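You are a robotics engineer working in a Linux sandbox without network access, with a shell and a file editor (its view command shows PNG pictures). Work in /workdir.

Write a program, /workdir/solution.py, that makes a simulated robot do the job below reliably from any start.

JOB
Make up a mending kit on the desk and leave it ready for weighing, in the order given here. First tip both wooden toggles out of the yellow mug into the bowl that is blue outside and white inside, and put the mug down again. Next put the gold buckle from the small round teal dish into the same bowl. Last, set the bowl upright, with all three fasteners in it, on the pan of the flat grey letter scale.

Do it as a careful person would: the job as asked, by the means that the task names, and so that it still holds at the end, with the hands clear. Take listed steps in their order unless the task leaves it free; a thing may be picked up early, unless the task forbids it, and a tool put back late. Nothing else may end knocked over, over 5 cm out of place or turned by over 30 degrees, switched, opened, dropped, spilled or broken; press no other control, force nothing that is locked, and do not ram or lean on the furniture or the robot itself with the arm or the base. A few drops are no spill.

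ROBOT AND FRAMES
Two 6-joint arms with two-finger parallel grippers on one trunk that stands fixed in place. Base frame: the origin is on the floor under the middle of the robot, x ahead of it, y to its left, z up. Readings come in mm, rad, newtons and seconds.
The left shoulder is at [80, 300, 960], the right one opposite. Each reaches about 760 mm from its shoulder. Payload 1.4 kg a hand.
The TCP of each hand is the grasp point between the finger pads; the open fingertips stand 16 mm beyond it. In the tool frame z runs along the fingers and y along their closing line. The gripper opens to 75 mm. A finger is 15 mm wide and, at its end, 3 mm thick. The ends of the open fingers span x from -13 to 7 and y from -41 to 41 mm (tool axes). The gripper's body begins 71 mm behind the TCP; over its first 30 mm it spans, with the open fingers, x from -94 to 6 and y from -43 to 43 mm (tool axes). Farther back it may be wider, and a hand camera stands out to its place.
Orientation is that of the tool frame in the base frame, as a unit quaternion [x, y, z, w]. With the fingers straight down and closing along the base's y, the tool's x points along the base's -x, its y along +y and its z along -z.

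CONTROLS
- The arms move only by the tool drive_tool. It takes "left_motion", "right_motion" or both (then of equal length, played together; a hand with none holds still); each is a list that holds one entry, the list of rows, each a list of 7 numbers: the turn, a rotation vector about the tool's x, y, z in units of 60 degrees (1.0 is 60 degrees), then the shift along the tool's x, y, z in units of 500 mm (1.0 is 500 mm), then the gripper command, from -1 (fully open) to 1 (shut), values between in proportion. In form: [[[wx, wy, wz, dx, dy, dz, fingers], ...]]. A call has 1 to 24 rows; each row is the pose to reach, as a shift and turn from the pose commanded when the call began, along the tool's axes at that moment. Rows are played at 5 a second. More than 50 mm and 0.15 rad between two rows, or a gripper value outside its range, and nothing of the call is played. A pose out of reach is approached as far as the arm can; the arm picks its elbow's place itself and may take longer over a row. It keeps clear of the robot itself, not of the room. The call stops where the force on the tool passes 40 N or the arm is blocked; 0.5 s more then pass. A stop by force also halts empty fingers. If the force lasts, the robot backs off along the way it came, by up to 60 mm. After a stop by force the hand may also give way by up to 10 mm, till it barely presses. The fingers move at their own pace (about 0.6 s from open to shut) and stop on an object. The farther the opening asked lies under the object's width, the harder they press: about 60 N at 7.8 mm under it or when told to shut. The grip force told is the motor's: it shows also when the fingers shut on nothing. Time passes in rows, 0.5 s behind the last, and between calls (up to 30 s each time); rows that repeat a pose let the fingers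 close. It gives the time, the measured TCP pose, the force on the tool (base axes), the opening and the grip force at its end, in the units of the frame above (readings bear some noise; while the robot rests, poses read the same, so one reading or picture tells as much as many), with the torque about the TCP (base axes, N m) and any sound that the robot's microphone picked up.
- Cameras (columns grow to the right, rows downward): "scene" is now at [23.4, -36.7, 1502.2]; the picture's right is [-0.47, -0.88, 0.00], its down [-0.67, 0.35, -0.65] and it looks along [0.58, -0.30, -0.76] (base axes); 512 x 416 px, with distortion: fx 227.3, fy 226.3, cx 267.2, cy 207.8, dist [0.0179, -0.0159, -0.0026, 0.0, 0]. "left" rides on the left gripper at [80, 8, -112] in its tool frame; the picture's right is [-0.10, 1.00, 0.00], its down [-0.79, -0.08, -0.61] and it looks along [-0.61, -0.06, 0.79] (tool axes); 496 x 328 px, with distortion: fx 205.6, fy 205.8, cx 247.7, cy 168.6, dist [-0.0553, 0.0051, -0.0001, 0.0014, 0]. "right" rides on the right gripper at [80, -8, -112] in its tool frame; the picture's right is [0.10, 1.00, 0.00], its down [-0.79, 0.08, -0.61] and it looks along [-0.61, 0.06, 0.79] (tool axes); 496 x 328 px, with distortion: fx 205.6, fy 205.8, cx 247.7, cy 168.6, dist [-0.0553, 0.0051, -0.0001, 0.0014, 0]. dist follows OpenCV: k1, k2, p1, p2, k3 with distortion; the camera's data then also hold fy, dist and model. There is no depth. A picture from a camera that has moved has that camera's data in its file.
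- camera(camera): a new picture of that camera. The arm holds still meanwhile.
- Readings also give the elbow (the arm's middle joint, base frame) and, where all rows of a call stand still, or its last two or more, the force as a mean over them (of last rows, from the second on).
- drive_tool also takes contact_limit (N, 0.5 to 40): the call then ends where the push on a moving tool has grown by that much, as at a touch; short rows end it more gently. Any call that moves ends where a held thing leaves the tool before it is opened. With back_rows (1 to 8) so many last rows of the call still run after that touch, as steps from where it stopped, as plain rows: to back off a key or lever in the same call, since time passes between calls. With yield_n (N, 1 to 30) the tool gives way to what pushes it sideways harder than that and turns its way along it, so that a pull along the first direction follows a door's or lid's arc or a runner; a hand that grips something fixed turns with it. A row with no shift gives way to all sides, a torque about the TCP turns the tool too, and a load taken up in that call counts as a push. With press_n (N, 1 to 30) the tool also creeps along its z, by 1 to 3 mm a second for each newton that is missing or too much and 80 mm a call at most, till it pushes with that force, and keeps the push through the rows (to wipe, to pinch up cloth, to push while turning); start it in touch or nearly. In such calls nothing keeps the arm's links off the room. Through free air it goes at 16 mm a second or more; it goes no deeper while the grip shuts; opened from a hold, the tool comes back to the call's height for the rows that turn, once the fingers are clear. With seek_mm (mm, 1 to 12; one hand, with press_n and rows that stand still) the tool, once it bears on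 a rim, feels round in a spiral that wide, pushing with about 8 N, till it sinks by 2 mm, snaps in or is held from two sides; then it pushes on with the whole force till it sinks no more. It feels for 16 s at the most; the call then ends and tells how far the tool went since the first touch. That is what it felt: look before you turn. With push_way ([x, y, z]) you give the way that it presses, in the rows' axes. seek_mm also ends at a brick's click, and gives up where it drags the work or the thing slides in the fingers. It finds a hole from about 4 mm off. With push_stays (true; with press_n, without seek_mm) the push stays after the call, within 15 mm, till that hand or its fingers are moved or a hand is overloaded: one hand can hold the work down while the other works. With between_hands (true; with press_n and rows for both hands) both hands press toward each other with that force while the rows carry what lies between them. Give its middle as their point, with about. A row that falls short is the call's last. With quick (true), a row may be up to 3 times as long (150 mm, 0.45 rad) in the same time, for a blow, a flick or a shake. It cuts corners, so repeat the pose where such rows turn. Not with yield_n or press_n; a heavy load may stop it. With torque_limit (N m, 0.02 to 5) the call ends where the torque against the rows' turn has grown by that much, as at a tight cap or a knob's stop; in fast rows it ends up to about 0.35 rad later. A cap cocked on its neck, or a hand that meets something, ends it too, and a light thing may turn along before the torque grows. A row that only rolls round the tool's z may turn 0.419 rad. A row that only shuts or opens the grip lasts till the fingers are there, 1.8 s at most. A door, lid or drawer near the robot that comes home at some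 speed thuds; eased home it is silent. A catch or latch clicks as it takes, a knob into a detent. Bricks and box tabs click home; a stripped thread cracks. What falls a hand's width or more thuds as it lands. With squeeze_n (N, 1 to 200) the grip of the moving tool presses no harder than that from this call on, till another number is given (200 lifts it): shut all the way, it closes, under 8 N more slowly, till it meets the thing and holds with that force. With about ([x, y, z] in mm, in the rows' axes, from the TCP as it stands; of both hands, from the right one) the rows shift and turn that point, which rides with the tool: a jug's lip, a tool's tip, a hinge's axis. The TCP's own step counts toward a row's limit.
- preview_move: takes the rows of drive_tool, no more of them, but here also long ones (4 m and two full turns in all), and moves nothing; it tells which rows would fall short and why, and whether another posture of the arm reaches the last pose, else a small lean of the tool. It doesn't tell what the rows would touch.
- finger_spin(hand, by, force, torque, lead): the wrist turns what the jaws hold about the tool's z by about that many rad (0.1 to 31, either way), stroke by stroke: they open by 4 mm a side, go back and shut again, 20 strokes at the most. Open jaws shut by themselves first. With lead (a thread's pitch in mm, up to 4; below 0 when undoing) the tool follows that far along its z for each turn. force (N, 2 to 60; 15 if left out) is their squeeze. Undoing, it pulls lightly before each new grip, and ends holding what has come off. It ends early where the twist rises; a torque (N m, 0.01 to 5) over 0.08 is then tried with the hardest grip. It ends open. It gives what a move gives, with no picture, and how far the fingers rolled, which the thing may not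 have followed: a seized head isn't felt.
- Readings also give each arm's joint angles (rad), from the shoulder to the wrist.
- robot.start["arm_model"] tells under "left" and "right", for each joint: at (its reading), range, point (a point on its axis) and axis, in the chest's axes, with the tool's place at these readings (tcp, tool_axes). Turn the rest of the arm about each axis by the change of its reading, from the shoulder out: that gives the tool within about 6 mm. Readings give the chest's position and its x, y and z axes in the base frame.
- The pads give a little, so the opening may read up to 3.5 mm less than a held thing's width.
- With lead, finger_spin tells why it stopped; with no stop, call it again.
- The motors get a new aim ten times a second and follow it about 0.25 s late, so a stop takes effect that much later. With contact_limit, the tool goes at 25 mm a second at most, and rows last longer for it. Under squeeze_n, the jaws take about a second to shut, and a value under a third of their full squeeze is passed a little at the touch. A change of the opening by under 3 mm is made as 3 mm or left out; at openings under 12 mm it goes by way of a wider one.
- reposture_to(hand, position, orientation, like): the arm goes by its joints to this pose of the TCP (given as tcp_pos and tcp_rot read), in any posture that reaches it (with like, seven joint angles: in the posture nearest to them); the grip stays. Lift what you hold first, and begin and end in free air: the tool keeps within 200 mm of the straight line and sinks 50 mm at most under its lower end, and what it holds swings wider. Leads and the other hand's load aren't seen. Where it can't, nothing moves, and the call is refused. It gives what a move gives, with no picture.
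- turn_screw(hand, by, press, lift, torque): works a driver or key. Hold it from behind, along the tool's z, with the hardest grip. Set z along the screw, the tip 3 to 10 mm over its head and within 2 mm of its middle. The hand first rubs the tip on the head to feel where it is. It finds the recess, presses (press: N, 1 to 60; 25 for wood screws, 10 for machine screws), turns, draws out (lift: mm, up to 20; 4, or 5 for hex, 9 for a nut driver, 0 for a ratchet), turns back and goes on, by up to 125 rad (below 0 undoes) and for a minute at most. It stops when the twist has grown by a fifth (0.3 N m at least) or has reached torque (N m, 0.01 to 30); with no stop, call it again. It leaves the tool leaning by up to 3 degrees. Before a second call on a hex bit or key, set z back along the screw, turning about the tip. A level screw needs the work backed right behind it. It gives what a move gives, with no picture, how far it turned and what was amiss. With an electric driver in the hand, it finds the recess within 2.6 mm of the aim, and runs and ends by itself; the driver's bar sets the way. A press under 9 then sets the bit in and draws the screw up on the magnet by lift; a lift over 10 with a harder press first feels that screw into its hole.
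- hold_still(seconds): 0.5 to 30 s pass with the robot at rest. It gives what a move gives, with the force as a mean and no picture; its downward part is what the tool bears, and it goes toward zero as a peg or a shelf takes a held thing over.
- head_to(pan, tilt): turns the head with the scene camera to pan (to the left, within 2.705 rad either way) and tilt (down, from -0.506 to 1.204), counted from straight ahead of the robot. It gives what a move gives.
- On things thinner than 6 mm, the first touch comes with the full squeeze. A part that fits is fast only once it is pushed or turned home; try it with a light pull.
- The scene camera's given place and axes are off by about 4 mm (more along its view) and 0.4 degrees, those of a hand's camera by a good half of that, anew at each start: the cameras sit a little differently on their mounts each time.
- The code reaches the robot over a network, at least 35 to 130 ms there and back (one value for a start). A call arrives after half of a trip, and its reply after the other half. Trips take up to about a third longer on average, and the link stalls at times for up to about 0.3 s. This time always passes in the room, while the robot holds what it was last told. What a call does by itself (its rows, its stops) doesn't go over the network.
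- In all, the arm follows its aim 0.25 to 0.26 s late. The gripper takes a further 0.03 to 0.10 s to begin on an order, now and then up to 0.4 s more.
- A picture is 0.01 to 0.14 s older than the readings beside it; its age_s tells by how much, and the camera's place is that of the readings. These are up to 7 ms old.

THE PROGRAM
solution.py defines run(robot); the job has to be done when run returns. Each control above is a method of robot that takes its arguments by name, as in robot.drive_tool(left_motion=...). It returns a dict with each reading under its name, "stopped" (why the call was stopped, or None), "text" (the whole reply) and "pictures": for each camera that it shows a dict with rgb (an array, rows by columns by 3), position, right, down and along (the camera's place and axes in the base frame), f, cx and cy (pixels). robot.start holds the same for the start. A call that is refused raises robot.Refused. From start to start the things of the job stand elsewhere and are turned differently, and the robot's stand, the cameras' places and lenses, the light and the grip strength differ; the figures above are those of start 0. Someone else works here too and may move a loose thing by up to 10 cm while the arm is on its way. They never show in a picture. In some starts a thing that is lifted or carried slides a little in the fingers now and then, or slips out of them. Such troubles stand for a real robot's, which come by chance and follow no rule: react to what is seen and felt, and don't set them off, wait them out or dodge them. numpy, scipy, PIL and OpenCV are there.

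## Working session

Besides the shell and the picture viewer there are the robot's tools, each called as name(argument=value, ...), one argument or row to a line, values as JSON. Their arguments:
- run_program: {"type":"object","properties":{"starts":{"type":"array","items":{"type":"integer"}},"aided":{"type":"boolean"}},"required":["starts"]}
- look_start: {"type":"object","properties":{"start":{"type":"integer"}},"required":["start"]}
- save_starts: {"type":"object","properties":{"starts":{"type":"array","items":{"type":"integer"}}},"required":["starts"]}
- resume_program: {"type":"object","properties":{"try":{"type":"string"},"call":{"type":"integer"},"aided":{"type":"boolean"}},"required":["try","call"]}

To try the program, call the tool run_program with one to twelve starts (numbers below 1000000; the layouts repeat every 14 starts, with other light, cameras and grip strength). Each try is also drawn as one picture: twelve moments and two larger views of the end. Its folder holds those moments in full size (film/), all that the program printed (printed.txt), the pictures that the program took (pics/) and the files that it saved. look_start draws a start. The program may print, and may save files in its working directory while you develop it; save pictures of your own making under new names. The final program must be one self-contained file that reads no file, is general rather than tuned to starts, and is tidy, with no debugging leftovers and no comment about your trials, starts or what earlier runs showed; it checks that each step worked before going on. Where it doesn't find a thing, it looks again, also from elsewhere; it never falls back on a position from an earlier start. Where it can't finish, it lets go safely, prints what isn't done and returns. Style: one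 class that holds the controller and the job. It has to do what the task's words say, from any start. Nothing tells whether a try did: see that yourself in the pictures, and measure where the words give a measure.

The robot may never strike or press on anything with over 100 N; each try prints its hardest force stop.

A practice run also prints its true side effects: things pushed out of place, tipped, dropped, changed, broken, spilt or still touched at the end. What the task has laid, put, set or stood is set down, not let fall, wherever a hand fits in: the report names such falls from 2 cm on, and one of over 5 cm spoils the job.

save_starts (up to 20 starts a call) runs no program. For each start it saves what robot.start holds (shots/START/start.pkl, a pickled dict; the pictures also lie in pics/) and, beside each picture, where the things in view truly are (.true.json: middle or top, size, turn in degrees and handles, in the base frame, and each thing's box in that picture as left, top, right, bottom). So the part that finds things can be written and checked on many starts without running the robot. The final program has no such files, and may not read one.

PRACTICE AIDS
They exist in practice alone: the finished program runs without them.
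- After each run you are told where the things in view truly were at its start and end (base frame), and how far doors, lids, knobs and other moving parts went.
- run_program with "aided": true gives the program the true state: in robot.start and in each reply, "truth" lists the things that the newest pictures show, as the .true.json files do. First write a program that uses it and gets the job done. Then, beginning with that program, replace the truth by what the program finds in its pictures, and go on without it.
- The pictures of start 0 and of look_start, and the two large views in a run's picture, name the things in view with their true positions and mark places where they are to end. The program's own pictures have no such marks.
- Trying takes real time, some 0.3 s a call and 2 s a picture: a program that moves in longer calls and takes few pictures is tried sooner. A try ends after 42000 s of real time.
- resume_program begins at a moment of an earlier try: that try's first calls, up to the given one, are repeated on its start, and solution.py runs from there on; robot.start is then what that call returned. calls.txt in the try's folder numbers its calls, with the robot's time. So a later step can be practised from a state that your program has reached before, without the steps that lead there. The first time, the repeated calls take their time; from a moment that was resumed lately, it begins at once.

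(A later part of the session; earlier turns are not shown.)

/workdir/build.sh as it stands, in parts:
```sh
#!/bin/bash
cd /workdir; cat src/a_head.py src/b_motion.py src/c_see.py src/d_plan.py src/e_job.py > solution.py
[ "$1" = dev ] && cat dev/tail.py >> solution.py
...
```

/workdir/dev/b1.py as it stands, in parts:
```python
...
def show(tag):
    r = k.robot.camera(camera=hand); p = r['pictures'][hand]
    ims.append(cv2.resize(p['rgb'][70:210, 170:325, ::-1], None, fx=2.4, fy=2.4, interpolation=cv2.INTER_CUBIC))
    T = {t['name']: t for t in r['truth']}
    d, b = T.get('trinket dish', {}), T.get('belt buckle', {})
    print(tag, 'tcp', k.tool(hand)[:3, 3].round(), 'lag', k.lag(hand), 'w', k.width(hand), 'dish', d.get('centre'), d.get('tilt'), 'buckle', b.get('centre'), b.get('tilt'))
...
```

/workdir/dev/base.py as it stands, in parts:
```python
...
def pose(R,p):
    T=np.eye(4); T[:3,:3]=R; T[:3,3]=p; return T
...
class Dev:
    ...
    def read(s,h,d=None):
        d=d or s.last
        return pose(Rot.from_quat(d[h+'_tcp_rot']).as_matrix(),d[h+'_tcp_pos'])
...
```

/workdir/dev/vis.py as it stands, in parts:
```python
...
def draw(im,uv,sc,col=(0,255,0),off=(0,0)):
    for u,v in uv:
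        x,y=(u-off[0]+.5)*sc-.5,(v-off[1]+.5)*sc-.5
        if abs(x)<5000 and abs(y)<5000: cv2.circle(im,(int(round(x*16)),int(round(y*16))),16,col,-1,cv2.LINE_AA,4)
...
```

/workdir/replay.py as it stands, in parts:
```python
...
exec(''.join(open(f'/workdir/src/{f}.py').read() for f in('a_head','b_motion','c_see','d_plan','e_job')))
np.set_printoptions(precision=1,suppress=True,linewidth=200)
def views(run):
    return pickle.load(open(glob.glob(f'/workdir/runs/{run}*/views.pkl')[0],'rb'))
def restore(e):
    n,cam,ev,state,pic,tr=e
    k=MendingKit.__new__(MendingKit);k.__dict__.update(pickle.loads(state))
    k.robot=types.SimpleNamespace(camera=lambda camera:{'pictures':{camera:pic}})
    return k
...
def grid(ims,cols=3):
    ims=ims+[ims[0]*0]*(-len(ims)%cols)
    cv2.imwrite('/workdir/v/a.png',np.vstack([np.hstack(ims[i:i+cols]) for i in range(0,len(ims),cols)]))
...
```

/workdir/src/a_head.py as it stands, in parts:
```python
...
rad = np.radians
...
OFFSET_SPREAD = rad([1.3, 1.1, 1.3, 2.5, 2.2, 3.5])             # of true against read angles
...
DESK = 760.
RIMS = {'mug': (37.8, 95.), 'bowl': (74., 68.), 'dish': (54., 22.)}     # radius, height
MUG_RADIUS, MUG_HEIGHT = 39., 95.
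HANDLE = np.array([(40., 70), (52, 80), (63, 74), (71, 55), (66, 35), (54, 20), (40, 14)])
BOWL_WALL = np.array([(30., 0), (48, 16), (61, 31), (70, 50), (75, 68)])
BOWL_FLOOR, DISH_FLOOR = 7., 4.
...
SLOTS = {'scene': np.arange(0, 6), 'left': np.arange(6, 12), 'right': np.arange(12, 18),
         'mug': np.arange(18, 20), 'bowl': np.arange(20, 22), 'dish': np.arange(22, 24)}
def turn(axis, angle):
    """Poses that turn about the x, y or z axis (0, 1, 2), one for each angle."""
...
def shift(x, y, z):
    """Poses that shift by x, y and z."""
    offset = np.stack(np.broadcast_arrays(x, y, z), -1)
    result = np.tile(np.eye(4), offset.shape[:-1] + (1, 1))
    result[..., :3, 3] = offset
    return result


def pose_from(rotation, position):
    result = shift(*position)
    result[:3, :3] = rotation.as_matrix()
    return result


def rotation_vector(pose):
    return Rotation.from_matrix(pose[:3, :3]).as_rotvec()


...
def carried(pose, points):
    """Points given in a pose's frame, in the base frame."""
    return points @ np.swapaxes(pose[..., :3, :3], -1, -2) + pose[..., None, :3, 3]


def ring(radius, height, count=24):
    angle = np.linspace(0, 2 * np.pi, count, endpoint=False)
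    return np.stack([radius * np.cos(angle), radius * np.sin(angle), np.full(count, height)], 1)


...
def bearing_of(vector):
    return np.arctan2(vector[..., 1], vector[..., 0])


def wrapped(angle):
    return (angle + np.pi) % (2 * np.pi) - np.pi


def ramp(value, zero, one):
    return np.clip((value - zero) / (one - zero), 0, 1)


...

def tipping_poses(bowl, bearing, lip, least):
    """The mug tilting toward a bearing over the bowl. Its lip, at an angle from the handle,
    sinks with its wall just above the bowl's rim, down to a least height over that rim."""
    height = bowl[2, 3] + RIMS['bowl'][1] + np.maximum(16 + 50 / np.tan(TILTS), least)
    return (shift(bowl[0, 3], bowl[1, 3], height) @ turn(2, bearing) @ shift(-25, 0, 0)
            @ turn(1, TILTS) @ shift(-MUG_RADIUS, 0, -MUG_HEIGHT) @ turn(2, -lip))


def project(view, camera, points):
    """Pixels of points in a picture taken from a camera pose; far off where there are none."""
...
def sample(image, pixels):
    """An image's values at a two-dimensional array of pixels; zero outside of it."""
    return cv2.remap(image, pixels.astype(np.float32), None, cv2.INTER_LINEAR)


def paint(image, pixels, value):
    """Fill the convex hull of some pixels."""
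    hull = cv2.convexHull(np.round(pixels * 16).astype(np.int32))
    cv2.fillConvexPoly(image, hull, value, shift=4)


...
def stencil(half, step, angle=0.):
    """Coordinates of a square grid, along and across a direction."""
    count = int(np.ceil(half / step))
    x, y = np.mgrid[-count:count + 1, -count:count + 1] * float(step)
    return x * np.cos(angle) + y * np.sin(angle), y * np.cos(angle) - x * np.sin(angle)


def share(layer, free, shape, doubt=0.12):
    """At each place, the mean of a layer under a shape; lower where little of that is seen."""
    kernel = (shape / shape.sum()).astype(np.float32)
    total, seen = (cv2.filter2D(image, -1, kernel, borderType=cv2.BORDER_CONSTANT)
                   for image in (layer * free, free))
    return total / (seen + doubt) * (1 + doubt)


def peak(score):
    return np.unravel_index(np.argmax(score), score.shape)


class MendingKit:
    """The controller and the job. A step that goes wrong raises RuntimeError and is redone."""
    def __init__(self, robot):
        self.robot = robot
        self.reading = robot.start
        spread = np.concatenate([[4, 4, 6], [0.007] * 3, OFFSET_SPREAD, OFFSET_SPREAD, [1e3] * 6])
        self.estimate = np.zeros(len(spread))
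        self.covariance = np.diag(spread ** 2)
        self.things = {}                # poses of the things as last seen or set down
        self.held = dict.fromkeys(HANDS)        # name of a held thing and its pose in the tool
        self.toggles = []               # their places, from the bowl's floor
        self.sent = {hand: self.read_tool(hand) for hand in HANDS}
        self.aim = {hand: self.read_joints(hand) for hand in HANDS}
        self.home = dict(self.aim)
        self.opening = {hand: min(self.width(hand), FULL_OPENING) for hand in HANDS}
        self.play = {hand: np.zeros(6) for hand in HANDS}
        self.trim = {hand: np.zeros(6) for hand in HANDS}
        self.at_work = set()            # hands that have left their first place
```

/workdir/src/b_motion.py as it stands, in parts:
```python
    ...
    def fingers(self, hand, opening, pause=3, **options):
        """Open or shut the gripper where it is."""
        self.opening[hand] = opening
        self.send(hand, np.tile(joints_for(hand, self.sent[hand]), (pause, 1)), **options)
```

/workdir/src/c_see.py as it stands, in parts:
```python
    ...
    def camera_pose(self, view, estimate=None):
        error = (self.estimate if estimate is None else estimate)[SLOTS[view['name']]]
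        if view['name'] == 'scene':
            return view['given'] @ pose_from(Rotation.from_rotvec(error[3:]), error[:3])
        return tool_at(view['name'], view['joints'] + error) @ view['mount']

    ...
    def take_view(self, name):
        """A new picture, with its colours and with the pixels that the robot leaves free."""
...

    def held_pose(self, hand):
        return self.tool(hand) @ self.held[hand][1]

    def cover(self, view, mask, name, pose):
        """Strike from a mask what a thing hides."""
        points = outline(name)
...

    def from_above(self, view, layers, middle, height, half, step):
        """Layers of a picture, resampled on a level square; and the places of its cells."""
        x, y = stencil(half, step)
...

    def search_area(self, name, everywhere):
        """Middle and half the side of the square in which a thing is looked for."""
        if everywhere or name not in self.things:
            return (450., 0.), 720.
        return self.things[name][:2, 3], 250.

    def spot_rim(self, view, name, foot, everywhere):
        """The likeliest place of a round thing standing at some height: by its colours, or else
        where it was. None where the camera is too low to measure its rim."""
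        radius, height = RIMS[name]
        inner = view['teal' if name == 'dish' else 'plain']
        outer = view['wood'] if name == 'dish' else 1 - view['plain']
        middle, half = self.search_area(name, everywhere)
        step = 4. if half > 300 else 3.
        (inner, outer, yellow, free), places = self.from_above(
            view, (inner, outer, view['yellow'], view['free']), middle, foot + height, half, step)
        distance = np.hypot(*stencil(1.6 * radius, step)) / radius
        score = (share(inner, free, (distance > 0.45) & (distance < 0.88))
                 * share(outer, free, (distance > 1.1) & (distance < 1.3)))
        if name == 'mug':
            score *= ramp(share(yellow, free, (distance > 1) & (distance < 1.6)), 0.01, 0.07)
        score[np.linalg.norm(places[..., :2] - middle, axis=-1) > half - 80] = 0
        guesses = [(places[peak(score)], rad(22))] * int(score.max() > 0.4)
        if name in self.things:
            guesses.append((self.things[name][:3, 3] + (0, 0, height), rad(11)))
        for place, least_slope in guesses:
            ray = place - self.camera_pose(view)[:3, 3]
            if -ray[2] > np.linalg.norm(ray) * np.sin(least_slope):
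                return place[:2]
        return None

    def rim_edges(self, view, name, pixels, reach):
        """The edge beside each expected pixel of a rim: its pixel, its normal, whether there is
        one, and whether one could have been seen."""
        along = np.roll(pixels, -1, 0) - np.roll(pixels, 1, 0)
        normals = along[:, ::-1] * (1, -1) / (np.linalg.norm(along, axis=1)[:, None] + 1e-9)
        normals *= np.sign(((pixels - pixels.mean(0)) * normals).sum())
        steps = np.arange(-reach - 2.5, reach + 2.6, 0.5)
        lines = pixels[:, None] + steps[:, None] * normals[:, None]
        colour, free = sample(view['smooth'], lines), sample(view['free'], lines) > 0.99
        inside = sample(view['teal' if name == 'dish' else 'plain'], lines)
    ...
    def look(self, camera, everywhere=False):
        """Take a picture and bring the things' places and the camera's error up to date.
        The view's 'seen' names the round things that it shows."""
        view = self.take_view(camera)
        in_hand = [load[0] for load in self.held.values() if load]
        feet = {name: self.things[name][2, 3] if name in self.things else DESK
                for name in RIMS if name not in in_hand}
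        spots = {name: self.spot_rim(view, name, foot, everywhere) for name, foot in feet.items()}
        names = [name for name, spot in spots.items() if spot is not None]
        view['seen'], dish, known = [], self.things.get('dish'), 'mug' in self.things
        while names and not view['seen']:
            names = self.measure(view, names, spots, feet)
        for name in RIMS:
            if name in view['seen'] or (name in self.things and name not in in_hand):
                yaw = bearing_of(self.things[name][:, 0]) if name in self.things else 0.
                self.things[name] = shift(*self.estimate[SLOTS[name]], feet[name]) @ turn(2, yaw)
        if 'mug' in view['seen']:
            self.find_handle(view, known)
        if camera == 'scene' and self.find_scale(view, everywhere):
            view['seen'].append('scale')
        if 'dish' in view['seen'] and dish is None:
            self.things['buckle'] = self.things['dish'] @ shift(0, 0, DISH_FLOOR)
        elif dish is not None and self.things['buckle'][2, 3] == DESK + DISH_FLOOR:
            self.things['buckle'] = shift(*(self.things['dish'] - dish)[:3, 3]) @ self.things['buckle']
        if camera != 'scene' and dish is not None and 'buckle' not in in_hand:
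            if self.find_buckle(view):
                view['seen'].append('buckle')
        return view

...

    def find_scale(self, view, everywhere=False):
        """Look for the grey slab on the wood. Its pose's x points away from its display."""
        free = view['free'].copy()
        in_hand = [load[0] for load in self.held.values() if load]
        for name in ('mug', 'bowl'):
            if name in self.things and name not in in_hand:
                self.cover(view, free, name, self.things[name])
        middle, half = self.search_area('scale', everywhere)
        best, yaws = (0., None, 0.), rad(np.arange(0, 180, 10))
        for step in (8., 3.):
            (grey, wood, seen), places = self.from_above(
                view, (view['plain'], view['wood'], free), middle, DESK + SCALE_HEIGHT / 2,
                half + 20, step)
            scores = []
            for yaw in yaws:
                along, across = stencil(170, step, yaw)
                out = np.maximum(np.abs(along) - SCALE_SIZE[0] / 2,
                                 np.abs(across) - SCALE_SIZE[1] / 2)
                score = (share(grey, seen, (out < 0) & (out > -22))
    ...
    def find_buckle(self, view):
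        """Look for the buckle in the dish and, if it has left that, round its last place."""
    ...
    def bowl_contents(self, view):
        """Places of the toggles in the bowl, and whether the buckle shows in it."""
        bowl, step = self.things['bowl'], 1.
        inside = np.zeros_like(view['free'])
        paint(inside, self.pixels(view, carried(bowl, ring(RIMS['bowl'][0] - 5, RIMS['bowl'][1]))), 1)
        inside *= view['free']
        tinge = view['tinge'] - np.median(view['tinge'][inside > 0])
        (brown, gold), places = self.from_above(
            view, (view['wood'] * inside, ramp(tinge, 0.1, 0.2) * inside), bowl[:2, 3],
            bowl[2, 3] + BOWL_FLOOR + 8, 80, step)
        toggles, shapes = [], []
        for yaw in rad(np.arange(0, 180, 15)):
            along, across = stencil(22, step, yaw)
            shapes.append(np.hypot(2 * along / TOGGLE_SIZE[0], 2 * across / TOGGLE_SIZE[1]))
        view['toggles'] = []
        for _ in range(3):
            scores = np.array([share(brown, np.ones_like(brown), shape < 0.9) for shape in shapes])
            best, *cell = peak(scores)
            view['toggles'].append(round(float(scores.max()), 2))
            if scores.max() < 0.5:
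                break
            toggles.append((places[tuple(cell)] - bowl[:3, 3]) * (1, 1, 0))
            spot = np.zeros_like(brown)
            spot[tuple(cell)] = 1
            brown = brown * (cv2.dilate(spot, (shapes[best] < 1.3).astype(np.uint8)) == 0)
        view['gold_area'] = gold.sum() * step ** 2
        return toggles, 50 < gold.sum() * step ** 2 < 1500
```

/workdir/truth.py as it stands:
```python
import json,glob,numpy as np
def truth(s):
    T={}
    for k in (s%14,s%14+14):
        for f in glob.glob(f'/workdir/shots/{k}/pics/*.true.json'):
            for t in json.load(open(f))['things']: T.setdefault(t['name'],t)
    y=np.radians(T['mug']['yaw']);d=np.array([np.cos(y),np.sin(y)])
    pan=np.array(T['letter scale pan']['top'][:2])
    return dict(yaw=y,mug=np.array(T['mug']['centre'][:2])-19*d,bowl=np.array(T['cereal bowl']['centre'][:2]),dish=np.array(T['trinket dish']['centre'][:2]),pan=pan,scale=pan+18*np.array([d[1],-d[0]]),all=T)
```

View /workdir/v/a.png

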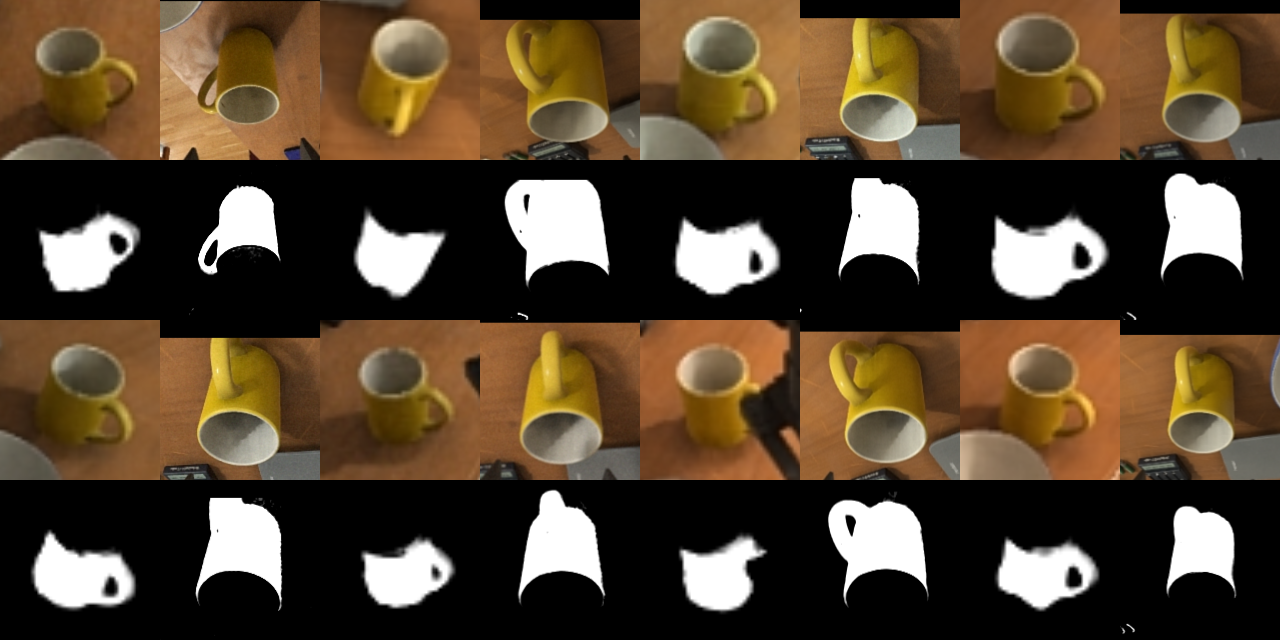

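```bash
cd /workdir && cp -r src src_ctx4 && python3 - <<'E'
import re
s=open('src/c_see.py').read()
a=s.index("    def search_area(");b=s.index("    def find_scale(")
new='''    def search_area(self, name, everywhere):
        """Middle and radius of the area in which a thing is looked for."""
        if everywhere or name not in self.things:
            return np.array([450., 0.]), 620.
        return self.things[name][:2, 3], 150.

    def slope(self, view, point):
        """How steeply a camera looks down on a point."""
        ray = self.camera_pose(view)[:3, 3] - point
        return np.arctan2(ray[2], np.hypot(*ray[:2]))

    def guesses(self, view, name, everywhere):
        """Places where a round thing may stand: where it was, and where its colours show."""
        radius, height = RIMS[name]
        known = [self.things[name][:3, 3]] if name in self.things else []
        yield from known
        inner = view[RIM_COLOURS[name]]
        outer = view['wood'] if name == 'dish' else 1 - inner
        middle, reach = self.search_area(name, everywhere)
        (inner, outer, yellow, free), places = self.from_above(
            view, (inner, outer, view['yellow'], view['free']), middle,
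            (known[0][2] if known else DESK) + height, reach + 100, 4)
        distance = np.hypot(*stencil(1.6 * radius, 4)) / radius
        score = (share(inner, free, (distance > 0.45) & (distance < 0.88))
                 * share(outer, free, (distance > 1.1) & (distance < 1.3)))
        if name == 'mug':
            score *= ramp(share(yellow, free, (distance > 1) & (distance < 1.6)), 0.01, 0.07)
        score[np.linalg.norm(places[..., :2] - middle, axis=-1) > reach] = 0
        for _ in range(4):
            place = places[peak(score)]
            if score.max() > 0.3 and self.slope(view, place) > rad(22):
                yield place - (0, 0, height)
            score[np.linalg.norm(places - place, axis=-1) < radius] = 0

    def edges_beside(self, view, colour, pixels, reach):
        """For each pixel of a closed line round a colour, the edge beside it: its pixel, its
        normal, whether there is one, and whether one could have been seen."""
        along = np.roll(pixels, -1, 0) - np.roll(pixels, 1, 0)
        normals = along[:, ::-1] * (1, -1) / (np.linalg.norm(along, axis=1)[:, None] + 1e-9)
        normals *= np.sign(((pixels - pixels.mean(0)) * normals).sum())
        steps = np.arange(-reach - 2.5, reach + 2.6, 0.5)
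        lines = pixels[:, None] + steps[:, None] * normals[:, None]
        rgb, light, inside, free = (sample(view[layer], lines)
                                    for layer in ('smooth', 'light', colour, 'free'))
        slope = np.linalg.norm(rgb[:, 6:-4] - rgb[:, 4:-6], axis=2)
        free = np.minimum(free[:, :-10], free[:, 10:]) > 0.99
        goes_on = np.minimum(inside[:, 8:-2], inside[:, 10:])
        if colour == 'plain':
            goes_on *= ramp(light[:, 10:] - light[:, :-10], -0.9, -0.4)
        fitting = slope * free * inside[:, 1:-9] * (1 - goes_on)
        row, best = np.arange(len(pixels)), np.clip(fitting.argmax(1), 1, slope.shape[1] - 2)
        before, top, after = (slope[row, best + i] for i in (-1, 0, 1))
        between = (before - after) / np.minimum(2 * (before - 2 * top + after), -1e-6)
        edges = pixels + (steps[5:-5][best] + np.clip(between, -1, 1) / 2)[:, None] * normals
        found = (fitting[row, best] > 5) & (fitting.argmax(1) == best)
        return edges, normals, found, free[:, free.shape[1] // 2]

    def fit_lines(self, view, colours, expected, start, covariance, active):
        """Adjust a Gaussian estimate till the closed lines that it expects lie on edges.

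        expected maps the estimate to one array of pixels for each line. The estimate ends with
        one spare number for each line, by which it may appear too wide. Gives the new estimate
        and its covariance, or None if the picture bears out none of the lines.
        """
        values, known = start.copy(), np.linalg.inv(covariance)
        nudges = np.eye(len(start))[active] * 1e-4
        size = expected(start).std(1).max()
        for reach in np.minimum((28, 16, 8, 4, 3), max(0.8 * size, 6)):
            edges, normals, found, visible = map(np.array, zip(*(
                self.edges_beside(view, colour, pixels, reach)
                for colour, pixels in zip(colours, expected(values)))))
            if found.sum() < 12:
                return None

            def misses(guess):
                return ((expected(guess) - edges) * normals).sum(-1) + guess[-len(colours):, None]

            for _ in range(3):
                miss = misses(values)[found]
                slopes = np.stack([misses(values + nudge)[found] - miss for nudge in nudges]) / 1e-4
                weighted = slopes / (1 + (miss * 5 / reach) ** 2) / max(reach / 6, 1) ** 2
                information, pull = known.copy(), known @ (values - start)
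                information[np.ix_(active, active)] += weighted @ slopes.T
                pull[active] += weighted @ miss
                values = values - np.linalg.solve(information, pull)
        hits = (found & (np.abs(misses(values)) < 1.2)).sum(1)
        view['fit'] = hits, visible.sum(1), (values - start) @ known @ (values - start)
        if (values - start) @ known @ (values - start) < 45 and np.any(
                hits >= np.maximum(0.55 * visible.sum(1), 24)):
            return values, np.linalg.inv(information)
        return None

    def look(self, camera, everywhere=False):
        """Take a picture and bring the things' places and the camera's error up to date.
        The view's 'seen' names the things that it shows."""
        view = self.take_view(camera)
        if camera != 'scene':
            self.covariance[SLOTS[camera], SLOTS[camera]] += (OFFSET_SPREAD / 5) ** 2
        before, standing = dict(self.things), [name for name in RIMS if not self.holder(name)]
        standing.sort(key=lambda name: np.linalg.norm(
            self.estimate[SLOTS[name]] - view['given'][:2, 3]) / RIMS[name][0])
        view['seen'] = {name for name in standing if any(
            self.measure(view, name, guess) for guess in self.guesses(view, name, everywhere))}
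        for name in self.things.keys() & standing:
            way = self.estimate[SLOTS[name]] - self.things[name][:2, 3]
            self.things[name] = shift(*way, 0) @ self.things[name]
        if camera == 'scene' and self.find_scale(view, everywhere):
            view['seen'].add('scale')
        if 'dish' in self.things:
            self.things.setdefault('buckle', self.things['dish'] @ shift(0, 0, DISH_FLOOR))
        if 'dish' in before and not self.holder('buckle'):
            if self.things['buckle'][2, 3] == DESK + DISH_FLOOR:
                way = (self.things['dish'] - before['dish'])[:3, 3]
                self.things['buckle'] = shift(*way) @ self.things['buckle']
            if camera != 'scene' and self.find_buckle(view):
                view['seen'].add('buckle')
        return view

    def measure(self, view, name, guess):
        """Fit a round thing near a guessed place. If the picture bears it out, take it into
        the estimate, either as standing where it was or as having been moved."""
        lines = {}
        if self.slope(view, guess + (0, 0, RIMS[name][1])) > rad(11):
            lines[RIM_COLOURS[name]] = ring(*RIMS[name], 72)
        if name == 'mug' and view['name'] != 'scene':
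            lines['yellow'] = mug_side(self.camera_pose(view)[:3, 3] - guess)
        if not lines:
            return False
        size, points = len(self.estimate), np.array(list(lines.values()))
        fresh = size + np.arange(2)
        start = np.r_[self.estimate, guess[:2], np.zeros(len(lines))]
        covariance = np.diag(np.r_[np.zeros(size), 30., 30., [0.4] * len(lines)] ** 2)
        covariance[:size, :size] = self.covariance

        def expected(values):
            return project(view, self.camera_pose(view, values), points + (*values[fresh], guess[2]))

        fit = self.fit_lines(view, list(lines), expected, start, covariance,
                             np.r_[SLOTS[view['name']], size:len(start)])
        if fit is None:
            return False
        values, covariance = fit
        gap = np.eye(len(values))[fresh] - np.eye(len(values))[SLOTS[name]]
        weight = np.linalg.inv(gap @ covariance @ gap.T + 2. * np.eye(2))
        unmoved = name in self.things and gap @ values @ weight @ gap @ values < 14
        place = shift(*values[fresh], guess[2])
        camera = np.linalg.solve(place, self.camera_pose(view, values))
        if name == 'bowl':
            view['bowlness'] = self.looks_like_bowl(view, camera)
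        if name == 'bowl' and not unmoved and not self.looks_like_bowl(view, camera):
            return False
        if name == 'mug':
            matches = self.mug_matches(view, camera)
            view['mugness'] = matches.max()
            if matches.max() < (0.35 if unmoved else 0.55):
                return False
            self.handle_signs = {**(self.handle_signs if unmoved else {}), view['name']: matches}
            place = place @ turn(2, YAWS[sum(self.handle_signs.values()).argmax()])
        if unmoved:
            gain = covariance @ gap.T @ weight
            values, covariance = values - gain @ gap @ values, covariance - gain @ gap @ covariance
        keep = np.arange(size)
        keep[SLOTS[name]] = fresh
        self.estimate = values[keep]
        self.covariance = (covariance + covariance.T)[np.ix_(keep, keep)] / 2
        self.things[name] = place
        return True

    def note_place(self, name, pose, doubt):
        """Record where a round thing should be now, give or take so many mm."""
        slot = SLOTS[name]
        self.things[name] = shift(*pose[:3, 3]) @ turn(2, bearing_of(pose[:, 0]))
        self.estimate[slot] = pose[:2, 3]
        self.covariance[slot, :] = self.covariance[:, slot] = 0
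        self.covariance[slot, slot] = doubt ** 2
        if name == 'mug':
            self.handle_signs = {'felt': 0.3 / doubt * np.cos(YAWS - bearing_of(pose[:, 0]))}

    def looks_like_bowl(self, view, camera):
        """Whether a rim, seen from a camera pose in its own frame, has a light wall inside of
        it and a darker, bluer one outside."""
        toward = turn(2, bearing_of(camera[:, 3]) + rad(np.arange(-60, 61, 5)))
        near, far = (project(view, camera, carried(toward, np.array(points))) for points in (
            [(74., 0, 63), (72, 0, 57), (70, 0, 51)], [(-70., 0, 58), (-64, 0, 44)]))
        colours = [sample(view['smooth'], pixels)[sample(view['free'], pixels) > 0.99]
                   for pixels in (near, far)]
        if min(map(len, colours)) < 8:
            return False
        red, green, blue = np.log((np.median(colours[0], 0) + 6) / (np.median(colours[1], 0) + 6))
        view['bowlcol'] = blue - red, green
        return blue - red > 0.1 and green < -0.1

    def mug_matches(self, view, camera):
        """For each of YAWS, the overlap of the picture's yellow with that of a mug so turned,
        seen from a camera pose in the unturned mug's frame."""
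        around = project(view, camera, np.vstack([ring(90, -5), ring(90, 105)]))
        near, body, mouth = np.zeros((3, *view['yellow'].shape), np.float32)
        paint(near, around, 1)
        paint(body, project(view, camera, mug_side(camera[:3, 3])), 1)
        paint(mouth, project(view, camera, ring(*RIMS['mug'])), float(camera[2, 3] > MUG_HEIGHT))
        left, top, width, height = cv2.boundingRect(near.astype(np.uint8))
        yellow, near, body, mouth = (image[top:top + height, left:left + width] for image in
                                     (view['yellow'], near * view['free'], body, mouth))
        bar = np.array([(x, y, z) for x, z in ((4, 0), (-4, 0), (0, 4), (0, -4)) for y in (-7, 7)])
        knots = np.insert(HANDLE, 1, 0, axis=1)[:, None] + bar
        pieces = np.concatenate([knots[1:], knots[:-1]], axis=1)
        matches = []
        for handle in project(view, camera, carried(turn(2, YAWS)[:, None], pieces)) - (left, top):
            shape = body.copy()
            for piece in handle:
                paint(shape, piece, 1)
            shape *= (1 - mouth) * near
            both = (shape * yellow).sum()
            matches.append(both / (shape.sum() + (yellow * near).sum() - both + 1))
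        return np.array(matches)

    def gauge_mug(self, hand):
        """Measure how the mug sits in the fingers. Where it does not show, the pose stays."""
        view = self.take_view(hand)
        view['free'] = view['open']
        in_tool = self.held[hand][1]
        for _ in range(2):
            side = carried(in_tool, mug_side(np.linalg.solve(in_tool, view['mount'])[:3, 3]))
            fit = self.fit_lines(
                view, ['yellow'],
                lambda values: project(view, view['mount'], carried(nudged(values[:6]), side)[None]),
                np.zeros(7), np.diag(np.array([7., 3, 7, 0.1, 0.25, 0.1, 0.4]) ** 2), np.arange(7))
            if fit is not None:
                in_tool = nudged(fit[0][:6]) @ in_tool
        self.held[hand] = 'mug', in_tool

'''
s=s[:a]+new+s[b:]
s=s.replace("return view['given'] @ pose_from(Rotation.from_rotvec(error[3:]), error[:3])","return view['given'] @ nudged(error)")
s=s.replace('''    def held_pose(self, hand):''','''    def holder(self, name):
        return next((hand for hand, load in self.held.items() if load and load[0] == name), None)

    def held_pose(self, hand):''')
s=s.replace('''        in_hand = [load[0] for load in self.held.values() if load]
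        for name in ('mug', 'bowl'):
            if name in self.things and name not in in_hand:
                self.cover(view, free, name, self.things[name])
        middle, half = self.search_area('scale', everywhere)
        best, yaws = (0., None, 0.), rad(np.arange(0, 180, 10))
''','''        for name in ('mug', 'bowl'):
            if name in self.things and not self.holder(name):
                self.cover(view, free, name, self.things[name])
        middle, half = self.search_area('scale', everywhere)
        half += 100
        best, yaws = (0., None, 0.), rad(np.arange(0, 180, 10))
''')
open('src/c_see.py','w').write(s)
h=open('src/a_head.py').read()
h=h.replace("MUG_RADIUS, MUG_HEIGHT = 39., 95.\n","RIM_COLOURS = {'mug': 'plain', 'bowl': 'plain', 'dish': 'teal'}\nMUG_RADIUS, MUG_HEIGHT = 39., 95.\nYAWS = rad(np.arange(0, 360, 2))                    # the ways that the mug's handle may point\n")
h=h.replace('''def rotation_vector(pose):''','''def nudged(error):
    """The pose of a small shift and turn, given as six numbers."""
    return pose_from(Rotation.from_rotvec(error[3:]), error[:3])


def rotation_vector(pose):''')
h=h.replace('''def tipping_poses(''','''def mug_side(eye):
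    """A closed line round the part of the mug's wall that shows from a point in its frame."""
    half = np.arccos(min(MUG_RADIUS / np.hypot(*eye[:2]), 0.9))
    run, end = (np.arange(18) + 0.5) / 9 - 1, np.ones(18)
    angle = bearing_of(eye) + half * np.r_[run, end, -run, -end]
    up = (np.r_[-end, run, end, -run] + 1) / 2
    return np.stack([MUG_RADIUS * np.cos(angle), MUG_RADIUS * np.sin(angle),
                     1 + (MUG_HEIGHT - 2) * up], 1)


def tipping_poses(''')
h=h.replace("        self.toggles = []               # their places, from the bowl's floor\n","        self.handle_signs = {}          # what each camera says for each of YAWS\n")
open('src/a_head.py','w').write(h)
r=open('replay.py').read()
r=r.replace("    k.robot=types","    k.__dict__.setdefault('handle_signs',{})\n    k.robot=types")
open('replay.py','w').write(r)
E
cat > t_seq.py <<'E'
# replays all pictures of runs in order with the current seeing code (own estimate, recorded arm state)
from replay import *
N = {'mug': 'mug', 'bowl': 'cereal bowl', 'dish': 'trinket dish', 'buckle': 'belt buckle', 'scale': 'letter scale pan'}
def errs(k,v,tr):
    T={t['name']:t for t in tr or []};o=''
    for n in sorted(v['seen']):
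        p=k.pan() if n=='scale' else k.things[n][:3,3];t=T.get(N[n])
        if t is None:o+=f' {n}@{p[:2].round()}';continue
        c=np.array((t.get('centre') or t['top'])[:2],float);y=rad(t.get('yaw',0))
        if n=='mug':c-=19*np.array([np.cos(y),np.sin(y)])
        o+=' %s(%.0f,%.0f)'%(n,*(p[:2]-c))
        if n=='mug':o+='%+.0f'%np.degrees(wrapped(bearing_of(k.things[n][:,0])-y))
    return o
def seq(run):
    last=None
    for e in views(run):
        k=restore(e)
        if last is not None:
            for a in('estimate','covariance','handle_signs'):setattr(k,a,getattr(last,a))
            old=k.things;k.things=last.things
            for n in('mug','bowl'):
                if last.holder(n) and not k.holder(n):k.note_place(n,old[n],6.)
        t0=time.process_time();v=k.look(e[1],e[2]);v['time']=time.process_time()-t0;last=k
        yield e,k,v
if __name__=='__main__':
  for run in sys.argv[1:]:
    print(run)
    for e,k,v in seq(run):
        print(' ',e[0],e[1],errs(k,v,e[5]),' '.join(f'{a}={np.round(v[a],2)}' for a in('mugness','bowlcol') if a in v),'%.1fs'%v['time'])
E
sed -i 's/precision=1,supp/precision=2,supp/' replay.py; python3 t_seq.py 012_start121 012_start117 010_start4
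```

```text
012_start121
  1 scene  dish(2,-5) mug(6,-3)+2 scale(11,-5) mugness=0.7699999809265137 bowlcol=[-0.03 -0.65] 0.4s
  4 right  bowl(15,6) mug(12,-1)+0 mugness=0.9300000071525574 bowlcol=[ 0.38 -0.7 ] 0.1s
  8 right  mug(12,-1)+2 mugness=0.949999988079071 0.1s
  19 scene  bowl(6,-1) dish(4,0) scale(14,-2) bowlcol=[-0.01 -0.51] 0.1s
  36 right  bowl(6,3) buckle(5,4) dish(5,2) mug(8,1)+3 mugness=0.8999999761581421 bowlcol=[ 0.32 -0.57] 0.5s
  38 right  buckle(6,1) dish(5,-1)  0.5s
  41 right  buckle(5,-2) dish(4,-3)  0.5s
  53 right  bowl(8,1) dish(5,-1) mug(10,1)+5 mugness=0.8600000143051147 bowlcol=[0.23 0.01] 0.1s
  60 right  bowl(8,2) dish(5,-1) mug(10,1)+3 mugness=0.8999999761581421 bowlcol=[ 0.27 -0.46] 0.5s
  65 left  bowl(4,6) mug(9,7)+3 mugness=0.6299999952316284 bowlcol=[ 0.24 -0.89] 0.1s
  66 scene  bowl(4,4) dish(2,3) mug(7,8)+5 mugness=0.7799999713897705 bowlcol=[-0.03 -0.65] 0.2s
  71 scene  bowl(5,4) dish(2,4) mug(7,8)+5 scale(11,8) mugness=0.7799999713897705 bowlcol=[-0.   -0.66] 0.2s
  74 right  bowl(5,6) dish(2,3) mug(7,7)+5 mugness=0.8999999761581421 bowlcol=[ 0.38 -0.74] 0.5s
  75 scene  bowl(4,5) dish(2,3) scale(11,5) bowlcol=[-0.01 -0.5 ] 0.1s
  80 left  bowl(3,5) bowlcol=[ 0.23 -0.93] 0.1s
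  81 scene  bowl(4,5) dish(1,4) mug(7,9)+7 mugness=0.7599999904632568 bowlcol=[-0.04 -0.57] 0.2s
  83 left  bowl(3,5) bowlcol=[ 0.23 -0.93] 0.1s
  84 scene  bowl(4,5) dish(1,4) mug(6,10)+9 mugness=0.7599999904632568 bowlcol=[-0.06 -0.58] 0.2s
  86 left  bowl(4,6) mug(6,9)+9 mugness=0.6200000047683716 bowlcol=[ 0.17 -0.93] 0.1s
  87 scene  dish(1,5) bowlcol=[-0.16 -0.01] 0.3s
  92 right  mugness=0.029999999329447746 0.1s
  93 scene  bowl(4,5) dish(1,5) mug(7,9)+5 scale(9,8) mugness=0.7900000214576721 bowlcol=[-0.01 -0.68] 0.2s
  98 scene  bowl(4,5) dish(1,5) mug(6,9)+5 scale(9,8) mugness=0.7799999713897705 bowlcol=[-0.03 -0.66] 0.2s
  101 right  bowl(4,7) dish(1,4) mug(7,8)+5 mugness=0.8899999856948853 bowlcol=[ 0.38 -0.73] 0.5s
  102 scene  bowl(4,5) dish(1,4) scale(9,8) bowlcol=[-0.03 -0.52] 0.1s
  107 left  bowl(3,5) bowlcol=[ 0.22 -0.89] 0.1s
  108 scene  bowl(3,5) dish(1,5) bowlcol=[-0.05 -0.6 ] 0.2s
  113 scene  bowl(4,5) dish(1,5) mug(6,9)+5 scale(9,8) mugness=0.7799999713897705 bowlcol=[-0.05 -0.65] 0.2s
  116 right  bowl(4,7) dish(1,4) mug(7,8)+5 mugness=0.8999999761581421 bowlcol=[ 0.39 -0.71] 0.5s
  117 scene  bowl(3,5) dish(1,4) scale(9,8) bowlcol=[ 0.01 -0.53] 0.1s
  122 left  bowl(3,5) bowlcol=[ 0.21 -0.89] 0.1s
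  123 scene  bowl(4,5) dish(1,5) bowlcol=[-0.04 -0.59] 0.2s
  128 scene  bowl(4,5) dish(0,5) mug(6,9)+5 scale(9,8) mugness=0.7799999713897705 bowlcol=[-0.04 -0.64] 0.2s
  131 right  bowl(4,7) dish(1,3) mug(6,8)+7 mugness=0.8799999952316284 bowlcol=[ 0.37 -0.72] 0.5s
  132 scene  bowl(4,5) dish(1,4) scale(9,8) bowlcol=[-0.01 -0.52] 0.1s
  137 left  bowl(3,6) bowlcol=[ 0.2  -0.88] 0.1s
  138 scene  bowl(4,5) dish(1,4) bowlcol=[-0.03 -0.56] 0.2s
012_start117
  1 scene  dish(7,-2) mug(15,-3)-40 scale(19,-2) mugness=0.8399999737739563 bowlcol=[ 0.07 -0.49] 0.4s
  4 right  mug(3,-0)+2 mugness=0.8999999761581421 0.1s
  8 right  mug(2,-0)-16 mugness=0.949999988079071 0.1s
  19 scene  dish(-1,-1) bowlcol=[ 0.08 -0.42] 0.2s
  36 right  bowl(-1,7) buckle(-0,6) dish(-0,4) mug(-2,3)+2 mugness=0.9200000166893005 bowlcol=[ 0.12 -0.31] 0.6s
  38 right  bowl(-0,5) buckle(-3,5) dish(-4,4) bowlcol=[ 0.15 -1.75] 0.5s
  40 right  bowl(-2,4) buckle(-5,3) dish(-5,3)  0.5s
  57 scene  bowl(-2,3) dish(-4,3) mug(-1,2)+2 scale(1,3) mugness=0.8100000023841858 bowlcol=[ 0.06 -0.54] 0.2s
  60 right  bowl(-1,4) dish(-3,2) mug(-0,2)+2 mugness=0.9200000166893005 bowlcol=[ 0.04 -0.27] 0.5s
  62 right  bowl(-1,4) dish(-3,2) mug(-1,2)+2 mugness=0.9300000071525574 bowlcol=[ 0.42 -0.87] 0.5s
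  64 right  bowl(-1,4) mug(-2,2)-2 mugness=0.8500000238418579 bowlcol=[ 0.35 -1.18] 0.1s
  74 right  mug(0,3)+10 mugness=0.9700000286102295 0.1s
  75 scene  dish(-3,3) scale(6,-1)  0.1s
  83 right  bowl(1,3) bowlcol=[ 0.61 -1.06] 0.0s
  84 scene  bowl(-1,-0) dish(-2,2) mug(-0,1)+2 scale(6,-2) mugness=0.8700000047683716 bowlcol=[ 0.26 -1.21] 0.1s
010_start4
  1 scene  dish(1,-4) mug(-1,-2)+7 scale(7,1) mugness=0.8100000023841858 bowlcol=[ 0.04 -0.66] 0.4s
  6 left  mug(7,-2)+5 mugness=0.8899999856948853 0.2s
  9 left  mug(7,-2)+3 mugness=0.9599999785423279 0.1s
  22 scene  dish(6,-4)  0.2s
  36 left  mug(11,-9)+2 mugness=0.8399999737739563 bowlcol=[0.17 0.55] 0.2s
  39 left  buckle(8,-4) dish(9,-4)  0.5s
  42 left  bowl(15,-8) buckle(11,-3) dish(11,-2) bowlcol=[ 0.37 -1.24] 0.6s
  52 left  bowl(11,-7) mug(14,-7)+16 mugness=0.8500000238418579 bowlcol=[0.14 0.32] 0.1s
  58 left  bowl(13,-8) mug(16,-8)+4 mugness=0.8600000143051147 bowlcol=[0.19 0.52] 0.1s
  60 left  bowl(12,-8) mug(16,-7)+4 mugness=0.6800000071525574 bowlcol=[ 0.19 -0.89] 0.1s
  62 left  bowl(13,-7) mug(16,-9)+6 mugness=0.949999988079071 bowlcol=[ 0.26 -0.8 ] 0.1s
  71 left   0.0s
  72 scene  dish(10,-5) mug(14,-5)+6 scale(20,1) mugness=0.8299999833106995 0.1s
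  78 left   0.0s
  79 scene  dish(10,-5) mug(13,-5)+4 scale(20,1) mugness=0.8299999833106995 0.1s
  88 left  bowl(11,-3) mug(13,-6)+4 mugness=0.9399999976158142 bowlcol=[ 0.49 -0.15] 0.1s
  89 scene  bowl(14,-6) dish(8,-6) mug(12,-6)+4 scale(20,-2) mugness=0.8199999928474426 bowlcol=[ 0.49 -0.7 ] 0.1s
```

```bash
cd /workdir && python3 - <<'E'
s=open('src/c_see.py').read()
s=s.replace("""            self.handle_signs = {**(self.handle_signs if unmoved else {}), view['name']: matches}
            place = place @ turn(2, YAWS[sum(self.handle_signs.values()).argmax()])
""","""            self.handle_signs = matches + 0.7 * unmoved * self.handle_signs
            place = place @ turn(2, YAWS[self.handle_signs.argmax()])
""")
s=s.replace("self.handle_signs = {'felt': 0.3 / doubt * np.cos(YAWS - bearing_of(pose[:, 0]))}","self.handle_signs = 0.3 / doubt * np.cos(YAWS - bearing_of(pose[:, 0]))")
s=s.replace("return blue - red > 0.1 and green < -0.1","return blue - red > 0.1 or green < -0.25")
s=s.replace('''has a light wall inside of
        it and a darker, bluer one outside."""''','''is darker or bluer just
        outside than inside."""''')
open('src/c_see.py','w').write(s)
h=open('src/a_head.py').read()
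h=h.replace("        self.handle_signs = {}          # what each camera says for each of YAWS\n","        self.handle_signs = np.zeros(len(YAWS))     # what speaks for each of YAWS\n")
open('src/a_head.py','w').write(h)
r=open('replay.py').read()
r=r.replace("setdefault('handle_signs',{})","setdefault('handle_signs',np.zeros(180))")
open('replay.py','w').write(r)
E
cat > t_starts.py <<'E'
# first look on all saved starts
from t_seq import *
import os,json
from truth import truth
bad=0
for s in sorted(map(int,os.listdir('shots'))):
    d=pickle.load(open(f'shots/{s}/start.pkl','rb'))
    k=MendingKit(types.SimpleNamespace(start=d,camera=lambda camera:d));tr=list(truth(s)['all'].values());o=''
    for c in('scene','left','right'):
        v=k.look(c,True);o+=f' | {c[0]}'+errs(k,v,tr)
        if c=='scene':o+=' '+' '.join(f'{np.round(np.array(v[a],float),2)}' for a in('mugness','bowlcol','scale') if a in v)
    print(s,o)
E
python3 t_starts.py
```

```text
0  | s bowl(-4,1) dish(-5,4) mug(-3,4)+4 scale(2,-0) 0.84 [ 0.   -0.47] 0.95 | l bowl(-0,0) buckle(-2,3) dish(-2,4) mug(-2,2)+4 | r mug(-1,2)+4
1  | s bowl(-4,-3) dish(-7,-1) mug(0,-3)+4 scale(1,-3) 0.82 [ 0.02 -0.42] 0.94 | l bowl(8,-4) buckle(4,-2) dish(4,-1) mug(10,-6)+4 | r bowl(7,-5)
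2  | s bowl(2,7) dish(2,6) mug(4,10)+4 scale(7,8) 0.85 [-0.08 -0.55] 0.95 | l bowl(-8,5) buckle(-11,5) dish(-11,6) mug(-5,10)+4 | r bowl(-8,4)
3  | s bowl(5,6) dish(3,8) mug(7,8)+7 scale(11,6) 0.86 [ 0.02 -0.84] 0.91 | l bowl(-5,6) dish(-11,8) | r bowl(-5,5)
4  | s bowl(1,-3) dish(1,-4) mug(-1,-1)+7 scale(4,-2) 0.82 [ 0.07 -0.67] 0.87 | l bowl(10,-3) buckle(7,-4) dish(8,-4) | r mug(9,-1)+7
5  | s bowl(-0,2) dish(-4,3) mug(0,3)+20 scale(3,3) 0.85 [ 0.1  -0.43] 0.95 | l bowl(4,-0) buckle(1,2) dish(1,2) mug(3,1)-70 | r bowl(2,-1)
6  | s bowl(-1,1) dish(0,1) mug(0,0)+5 scale(6,-1) 0.86 [ 0.07 -0.76] 0.91 | l bowl(-0,-1) buckle(1,1) dish(1,2) | r bowl(-0,-0)
7  | s bowl(5,7) dish(2,9) mug(6,10)+5 scale(9,10) 0.84 [ 0.03 -0.51] 0.95 | l bowl(-2,4) buckle(-6,4) dish(-6,5) mug(1,6)+5 | r bowl(-3,1)
8  | s bowl(-5,0) dish(-6,0) mug(-4,1)+5 scale(0,1) 0.82 [ 0.06 -0.66] 0.96 | l | r bowl(1,2)
9  | s bowl(-2,5) dish(-2,4) mug(-4,9)+4 scale(1,5) 0.76 [-0.04 -0.69] 0.92 | l mug(-0,4)+4 | r bowl(5,4)
10  | s bowl(4,-5) dish(4,-3) mug(5,-4)+5 scale(12,-6) 0.87 [-0.02 -0.81] 0.95 | l bowl(5,-4) buckle(5,-1) dish(5,-1) | r bowl(1,-1) mug(-2,-1)-1
11  | s bowl(-2,-2) dish(-4,-2) mug(1,1)-41 scale(3,-0) 0.85 [ 0.04 -0.43] 0.96 | l bowl(7,-0) buckle(4,1) dish(4,2) mug(9,2)-73 | r bowl(4,-1)
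12  | s bowl(3,7) dish(1,10) mug(4,9)+4 scale(11,9) 0.84 [ 0.09 -0.6 ] 0.94 | l bowl(11,3) buckle(9,5) dish(9,6) mug(12,4)+4 | r bowl(-41,-20)
13  | s bowl(-6,3) dish(-6,2) mug(-3,7)+3 scale(-1,5) 0.85 [-0.03 -0.81] 0.91 | l bowl(-7,3) buckle(-6,4) dish(-7,3) | r bowl(-8,3) mug(-5,5)-1
14  | s bowl(-2,3) dish(-2,5) mug(-2,7)+6 scale(2,3) 0.86 [ 0.03 -0.71] 0.95 | l bowl(5,2) buckle(3,5) dish(4,5) mug(5,4)+6 | r mug(4,4)+6
15  | s bowl(5,-7) dish(2,-4) mug(9,-6)+4 scale(12,-5) 0.86 [ 0.05 -0.42] 0.97 | l bowl(10,-4) buckle(7,-1) dish(7,-1) mug(14,-4)+4 | r bowl(9,-5)
16  | s bowl(6,-2) dish(6,-0) mug(8,-2)+4 scale(15,-3) 0.87 [ 0.05 -0.42] 0.97 | l bowl(-7,0) buckle(-11,2) dish(-11,3) mug(-4,3)+4 | r bowl(-7,-0)
17  | s bowl(-2,-2) dish(-5,-2) mug(0,1)+3 scale(1,-2) 0.86 [ 0.06 -0.88] 0.93 | l bowl(-8,1) dish(-13,2) | r bowl(-7,2)
18  | s bowl(3,4) dish(-0,6) mug(3,6)+3 scale(10,9) 0.84 [ 0.04 -0.59] 0.9 | l bowl(9,-3) buckle(6,-3) dish(6,-4) | r mug(9,-2)+3
19  | s bowl(-0,1) dish(-3,2) mug(-1,2)+20 scale(3,0) 0.86 [ 0.13 -0.37] 0.96 | l bowl(3,1) buckle(0,2) dish(-0,3) mug(2,1)-70 | r bowl(1,-0)
```

```bash
cd /workdir && cat > t_dbg.py <<'E'
from t_seq import *
d=pickle.load(open(f'shots/12/start.pkl','rb'))
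k=MendingKit(types.SimpleNamespace(start=d,camera=lambda camera:d));ims=[]
f=k.fit_lines
def g(view,c,*a):
    r=f(view,c,*a);print(view['name'],c,view.get('fit'),r is not None);return r
k.fit_lines=g
for c in('scene','left','right'):
    v=k.look(c,True);ims.append(draw(k,v))
grid(ims[1:],2)
E
python3 t_dbg.py; cat > t_area.py <<'E'
from t_seq import *
for d in sorted(glob.glob('runs/*/views.pkl')):
    run=d.split('/')[1]
    if run<sys.argv[1]: continue
    o=run
    for e,k,v in seq(run):
        if e[1]!='scene' and 'bowl' in v['seen'] and k.slope(v,k.things['bowl'][:3,3]+(0,0,68))>rad(44) and not k.held[e[1]]:
            k.bowl_contents(v);o+=f" | {e[0]} {np.degrees(k.slope(v,k.things['bowl'][:3,3]+(0,0,68))):.0f}deg {v['toggles']} {v['gold_area']:.0f}"
    print(o)
E
python3 - <<'E'
s=open('/workdir/src/c_see.py').read()
s=s.replace("view['toggles'] = []","view['toggles'] = [round(float(ramp(brown,.4,.9).sum()))]")
open('/workdir/src/c_see.py','w').write(s)
E
python3 t_area.py 010
```

```text
scene ['plain'] (array([72]), array([72]), np.float64(0.4369596283262711)) True
scene ['teal'] (array([72]), array([72]), np.float64(0.030868980077443143)) True
scene ['plain'] (array([72]), array([72]), np.float64(0.08484395997570368)) True
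left ['teal'] (array([54]), array([55]), np.float64(1.8265901709853525)) True
left ['plain'] (array([36]), array([35]), np.float64(0.2022880730551942)) True
left ['plain', 'yellow'] (array([58, 21]), array([57, 37]), np.float64(1.85135190520913)) True
right ['plain'] (array([33]), array([54]), np.float64(8.929793301342436)) True
right ['teal'] (array([33]), array([54]), np.float64(8.929793301342436)) False
right ['plain', 'yellow'] (array([33]), array([54]), np.float64(8.929793301342436)) False
010_start4 | 36 62deg [747, 1.0, 0.99, 0.08] 0 | 58 62deg [1179, 1.0, 0.99, 0.77] 333 | 88 46deg [1021, 1.0, 0.99, 0.65] 371
010_start6 | 4 44deg [0, 0.0] 0 | 33 54deg [585, 0.99, 0.97, 0.01] 0 | 56 54deg [784, 0.99, 0.99, 0.39] 169
010_start8 | 4 44deg [0, 0.0] 0 | 33 61deg [601, 0.99, 0.99, 0.01] 0 | 58 62deg [677, 1.0, 0.99, 0.08] 186 | 60 62deg [671, 1.0, 0.99, 0.09] 208 | 62 60deg [644, 0.99, 0.98, 0.16] 333
012_start112 | 27 61deg [561, 0.97, 0.96, 0.01] 0 | 50 62deg [594, 0.97, 0.96, 0.19] 30 | 52 62deg [577, 0.98, 0.97, 0.17] 43 | 54 63deg [612, 0.99, 0.98, 0.24] 51 | 59 45deg [852, 0.99, 0.98, 0.47] 79
012_start113 | 4 44deg [0, 0.0] 0 | 30 62deg [591, 0.99, 0.51, 0.2] 0 | 32 63deg [539, 0.99, 0.55, 0.23] 0 | 56 62deg [639, 0.99, 0.94, 0.22] 173
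012_start114 | 29 62deg [544, 0.96, 0.94, 0.01] 0 | 58 62deg [604, 0.99, 0.97, 0.25] 81
012_start117 | 36 62deg [628, 1.0, 0.99, 0.01] 0 | 60 62deg [642, 1.0, 0.52, 0.41] 235
012_start121 | 4 45deg [0, 0.0] 0 | 36 53deg [592, 0.99, 0.98, 0.01] 0 | 60 54deg [644, 0.99, 0.98, 0.31] 262 | 74 46deg [679, 1.0, 0.99, 0.28] 265 | 101 46deg [695, 1.0, 0.99, 0.36] 285 | 116 46deg [689, 1.0, 0.99, 0.36] 303 | 131 46deg [686, 1.0, 0.99, 0.31] 283
016_start113
017_start113
```

View /workdir/v/a.png

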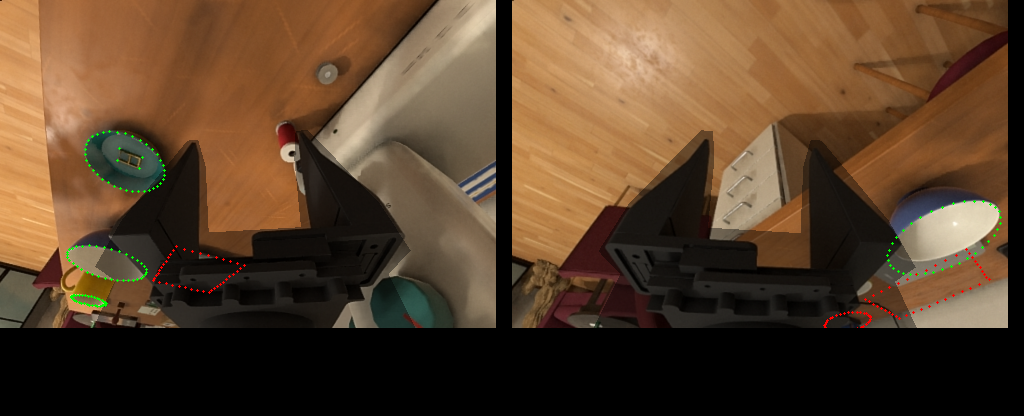

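```bash
cd /workdir && cat > t_in.py <<'E'
from t_seq import *
want={'010_start4':(36,58),'010_start6':(56,),'012_start112':(27,50,54),'012_start113':(30,),'012_start114':(58,),'012_start117':(60,)}
ims=[]
for run,ns in want.items():
    for e,k,v in seq(run):
        if e[0] in ns:
            b=k.things['bowl']
            (s,),_=k.from_above(v,(v['smooth'],),b[:2,3],b[2,3]+15,42,.5)
            L=np.log(s+6);red=L[...,0]-L[...,1];blue=L[...,2]-L[...,1]
            red-=np.median(red);blue-=np.median(blue)
            g=lambda a:cv2.cvtColor((np.clip(a,0,1)*255).astype(np.uint8),cv2.COLOR_GRAY2BGR)
            ims.append(np.vstack([s[:,:,::-1].astype(np.uint8),g(red/.4),g(-blue/.5),g((-blue-1.0*red)/.25)]))
grid(ims,9)
E
python3 t_in.py
```

```text
(no output)
```

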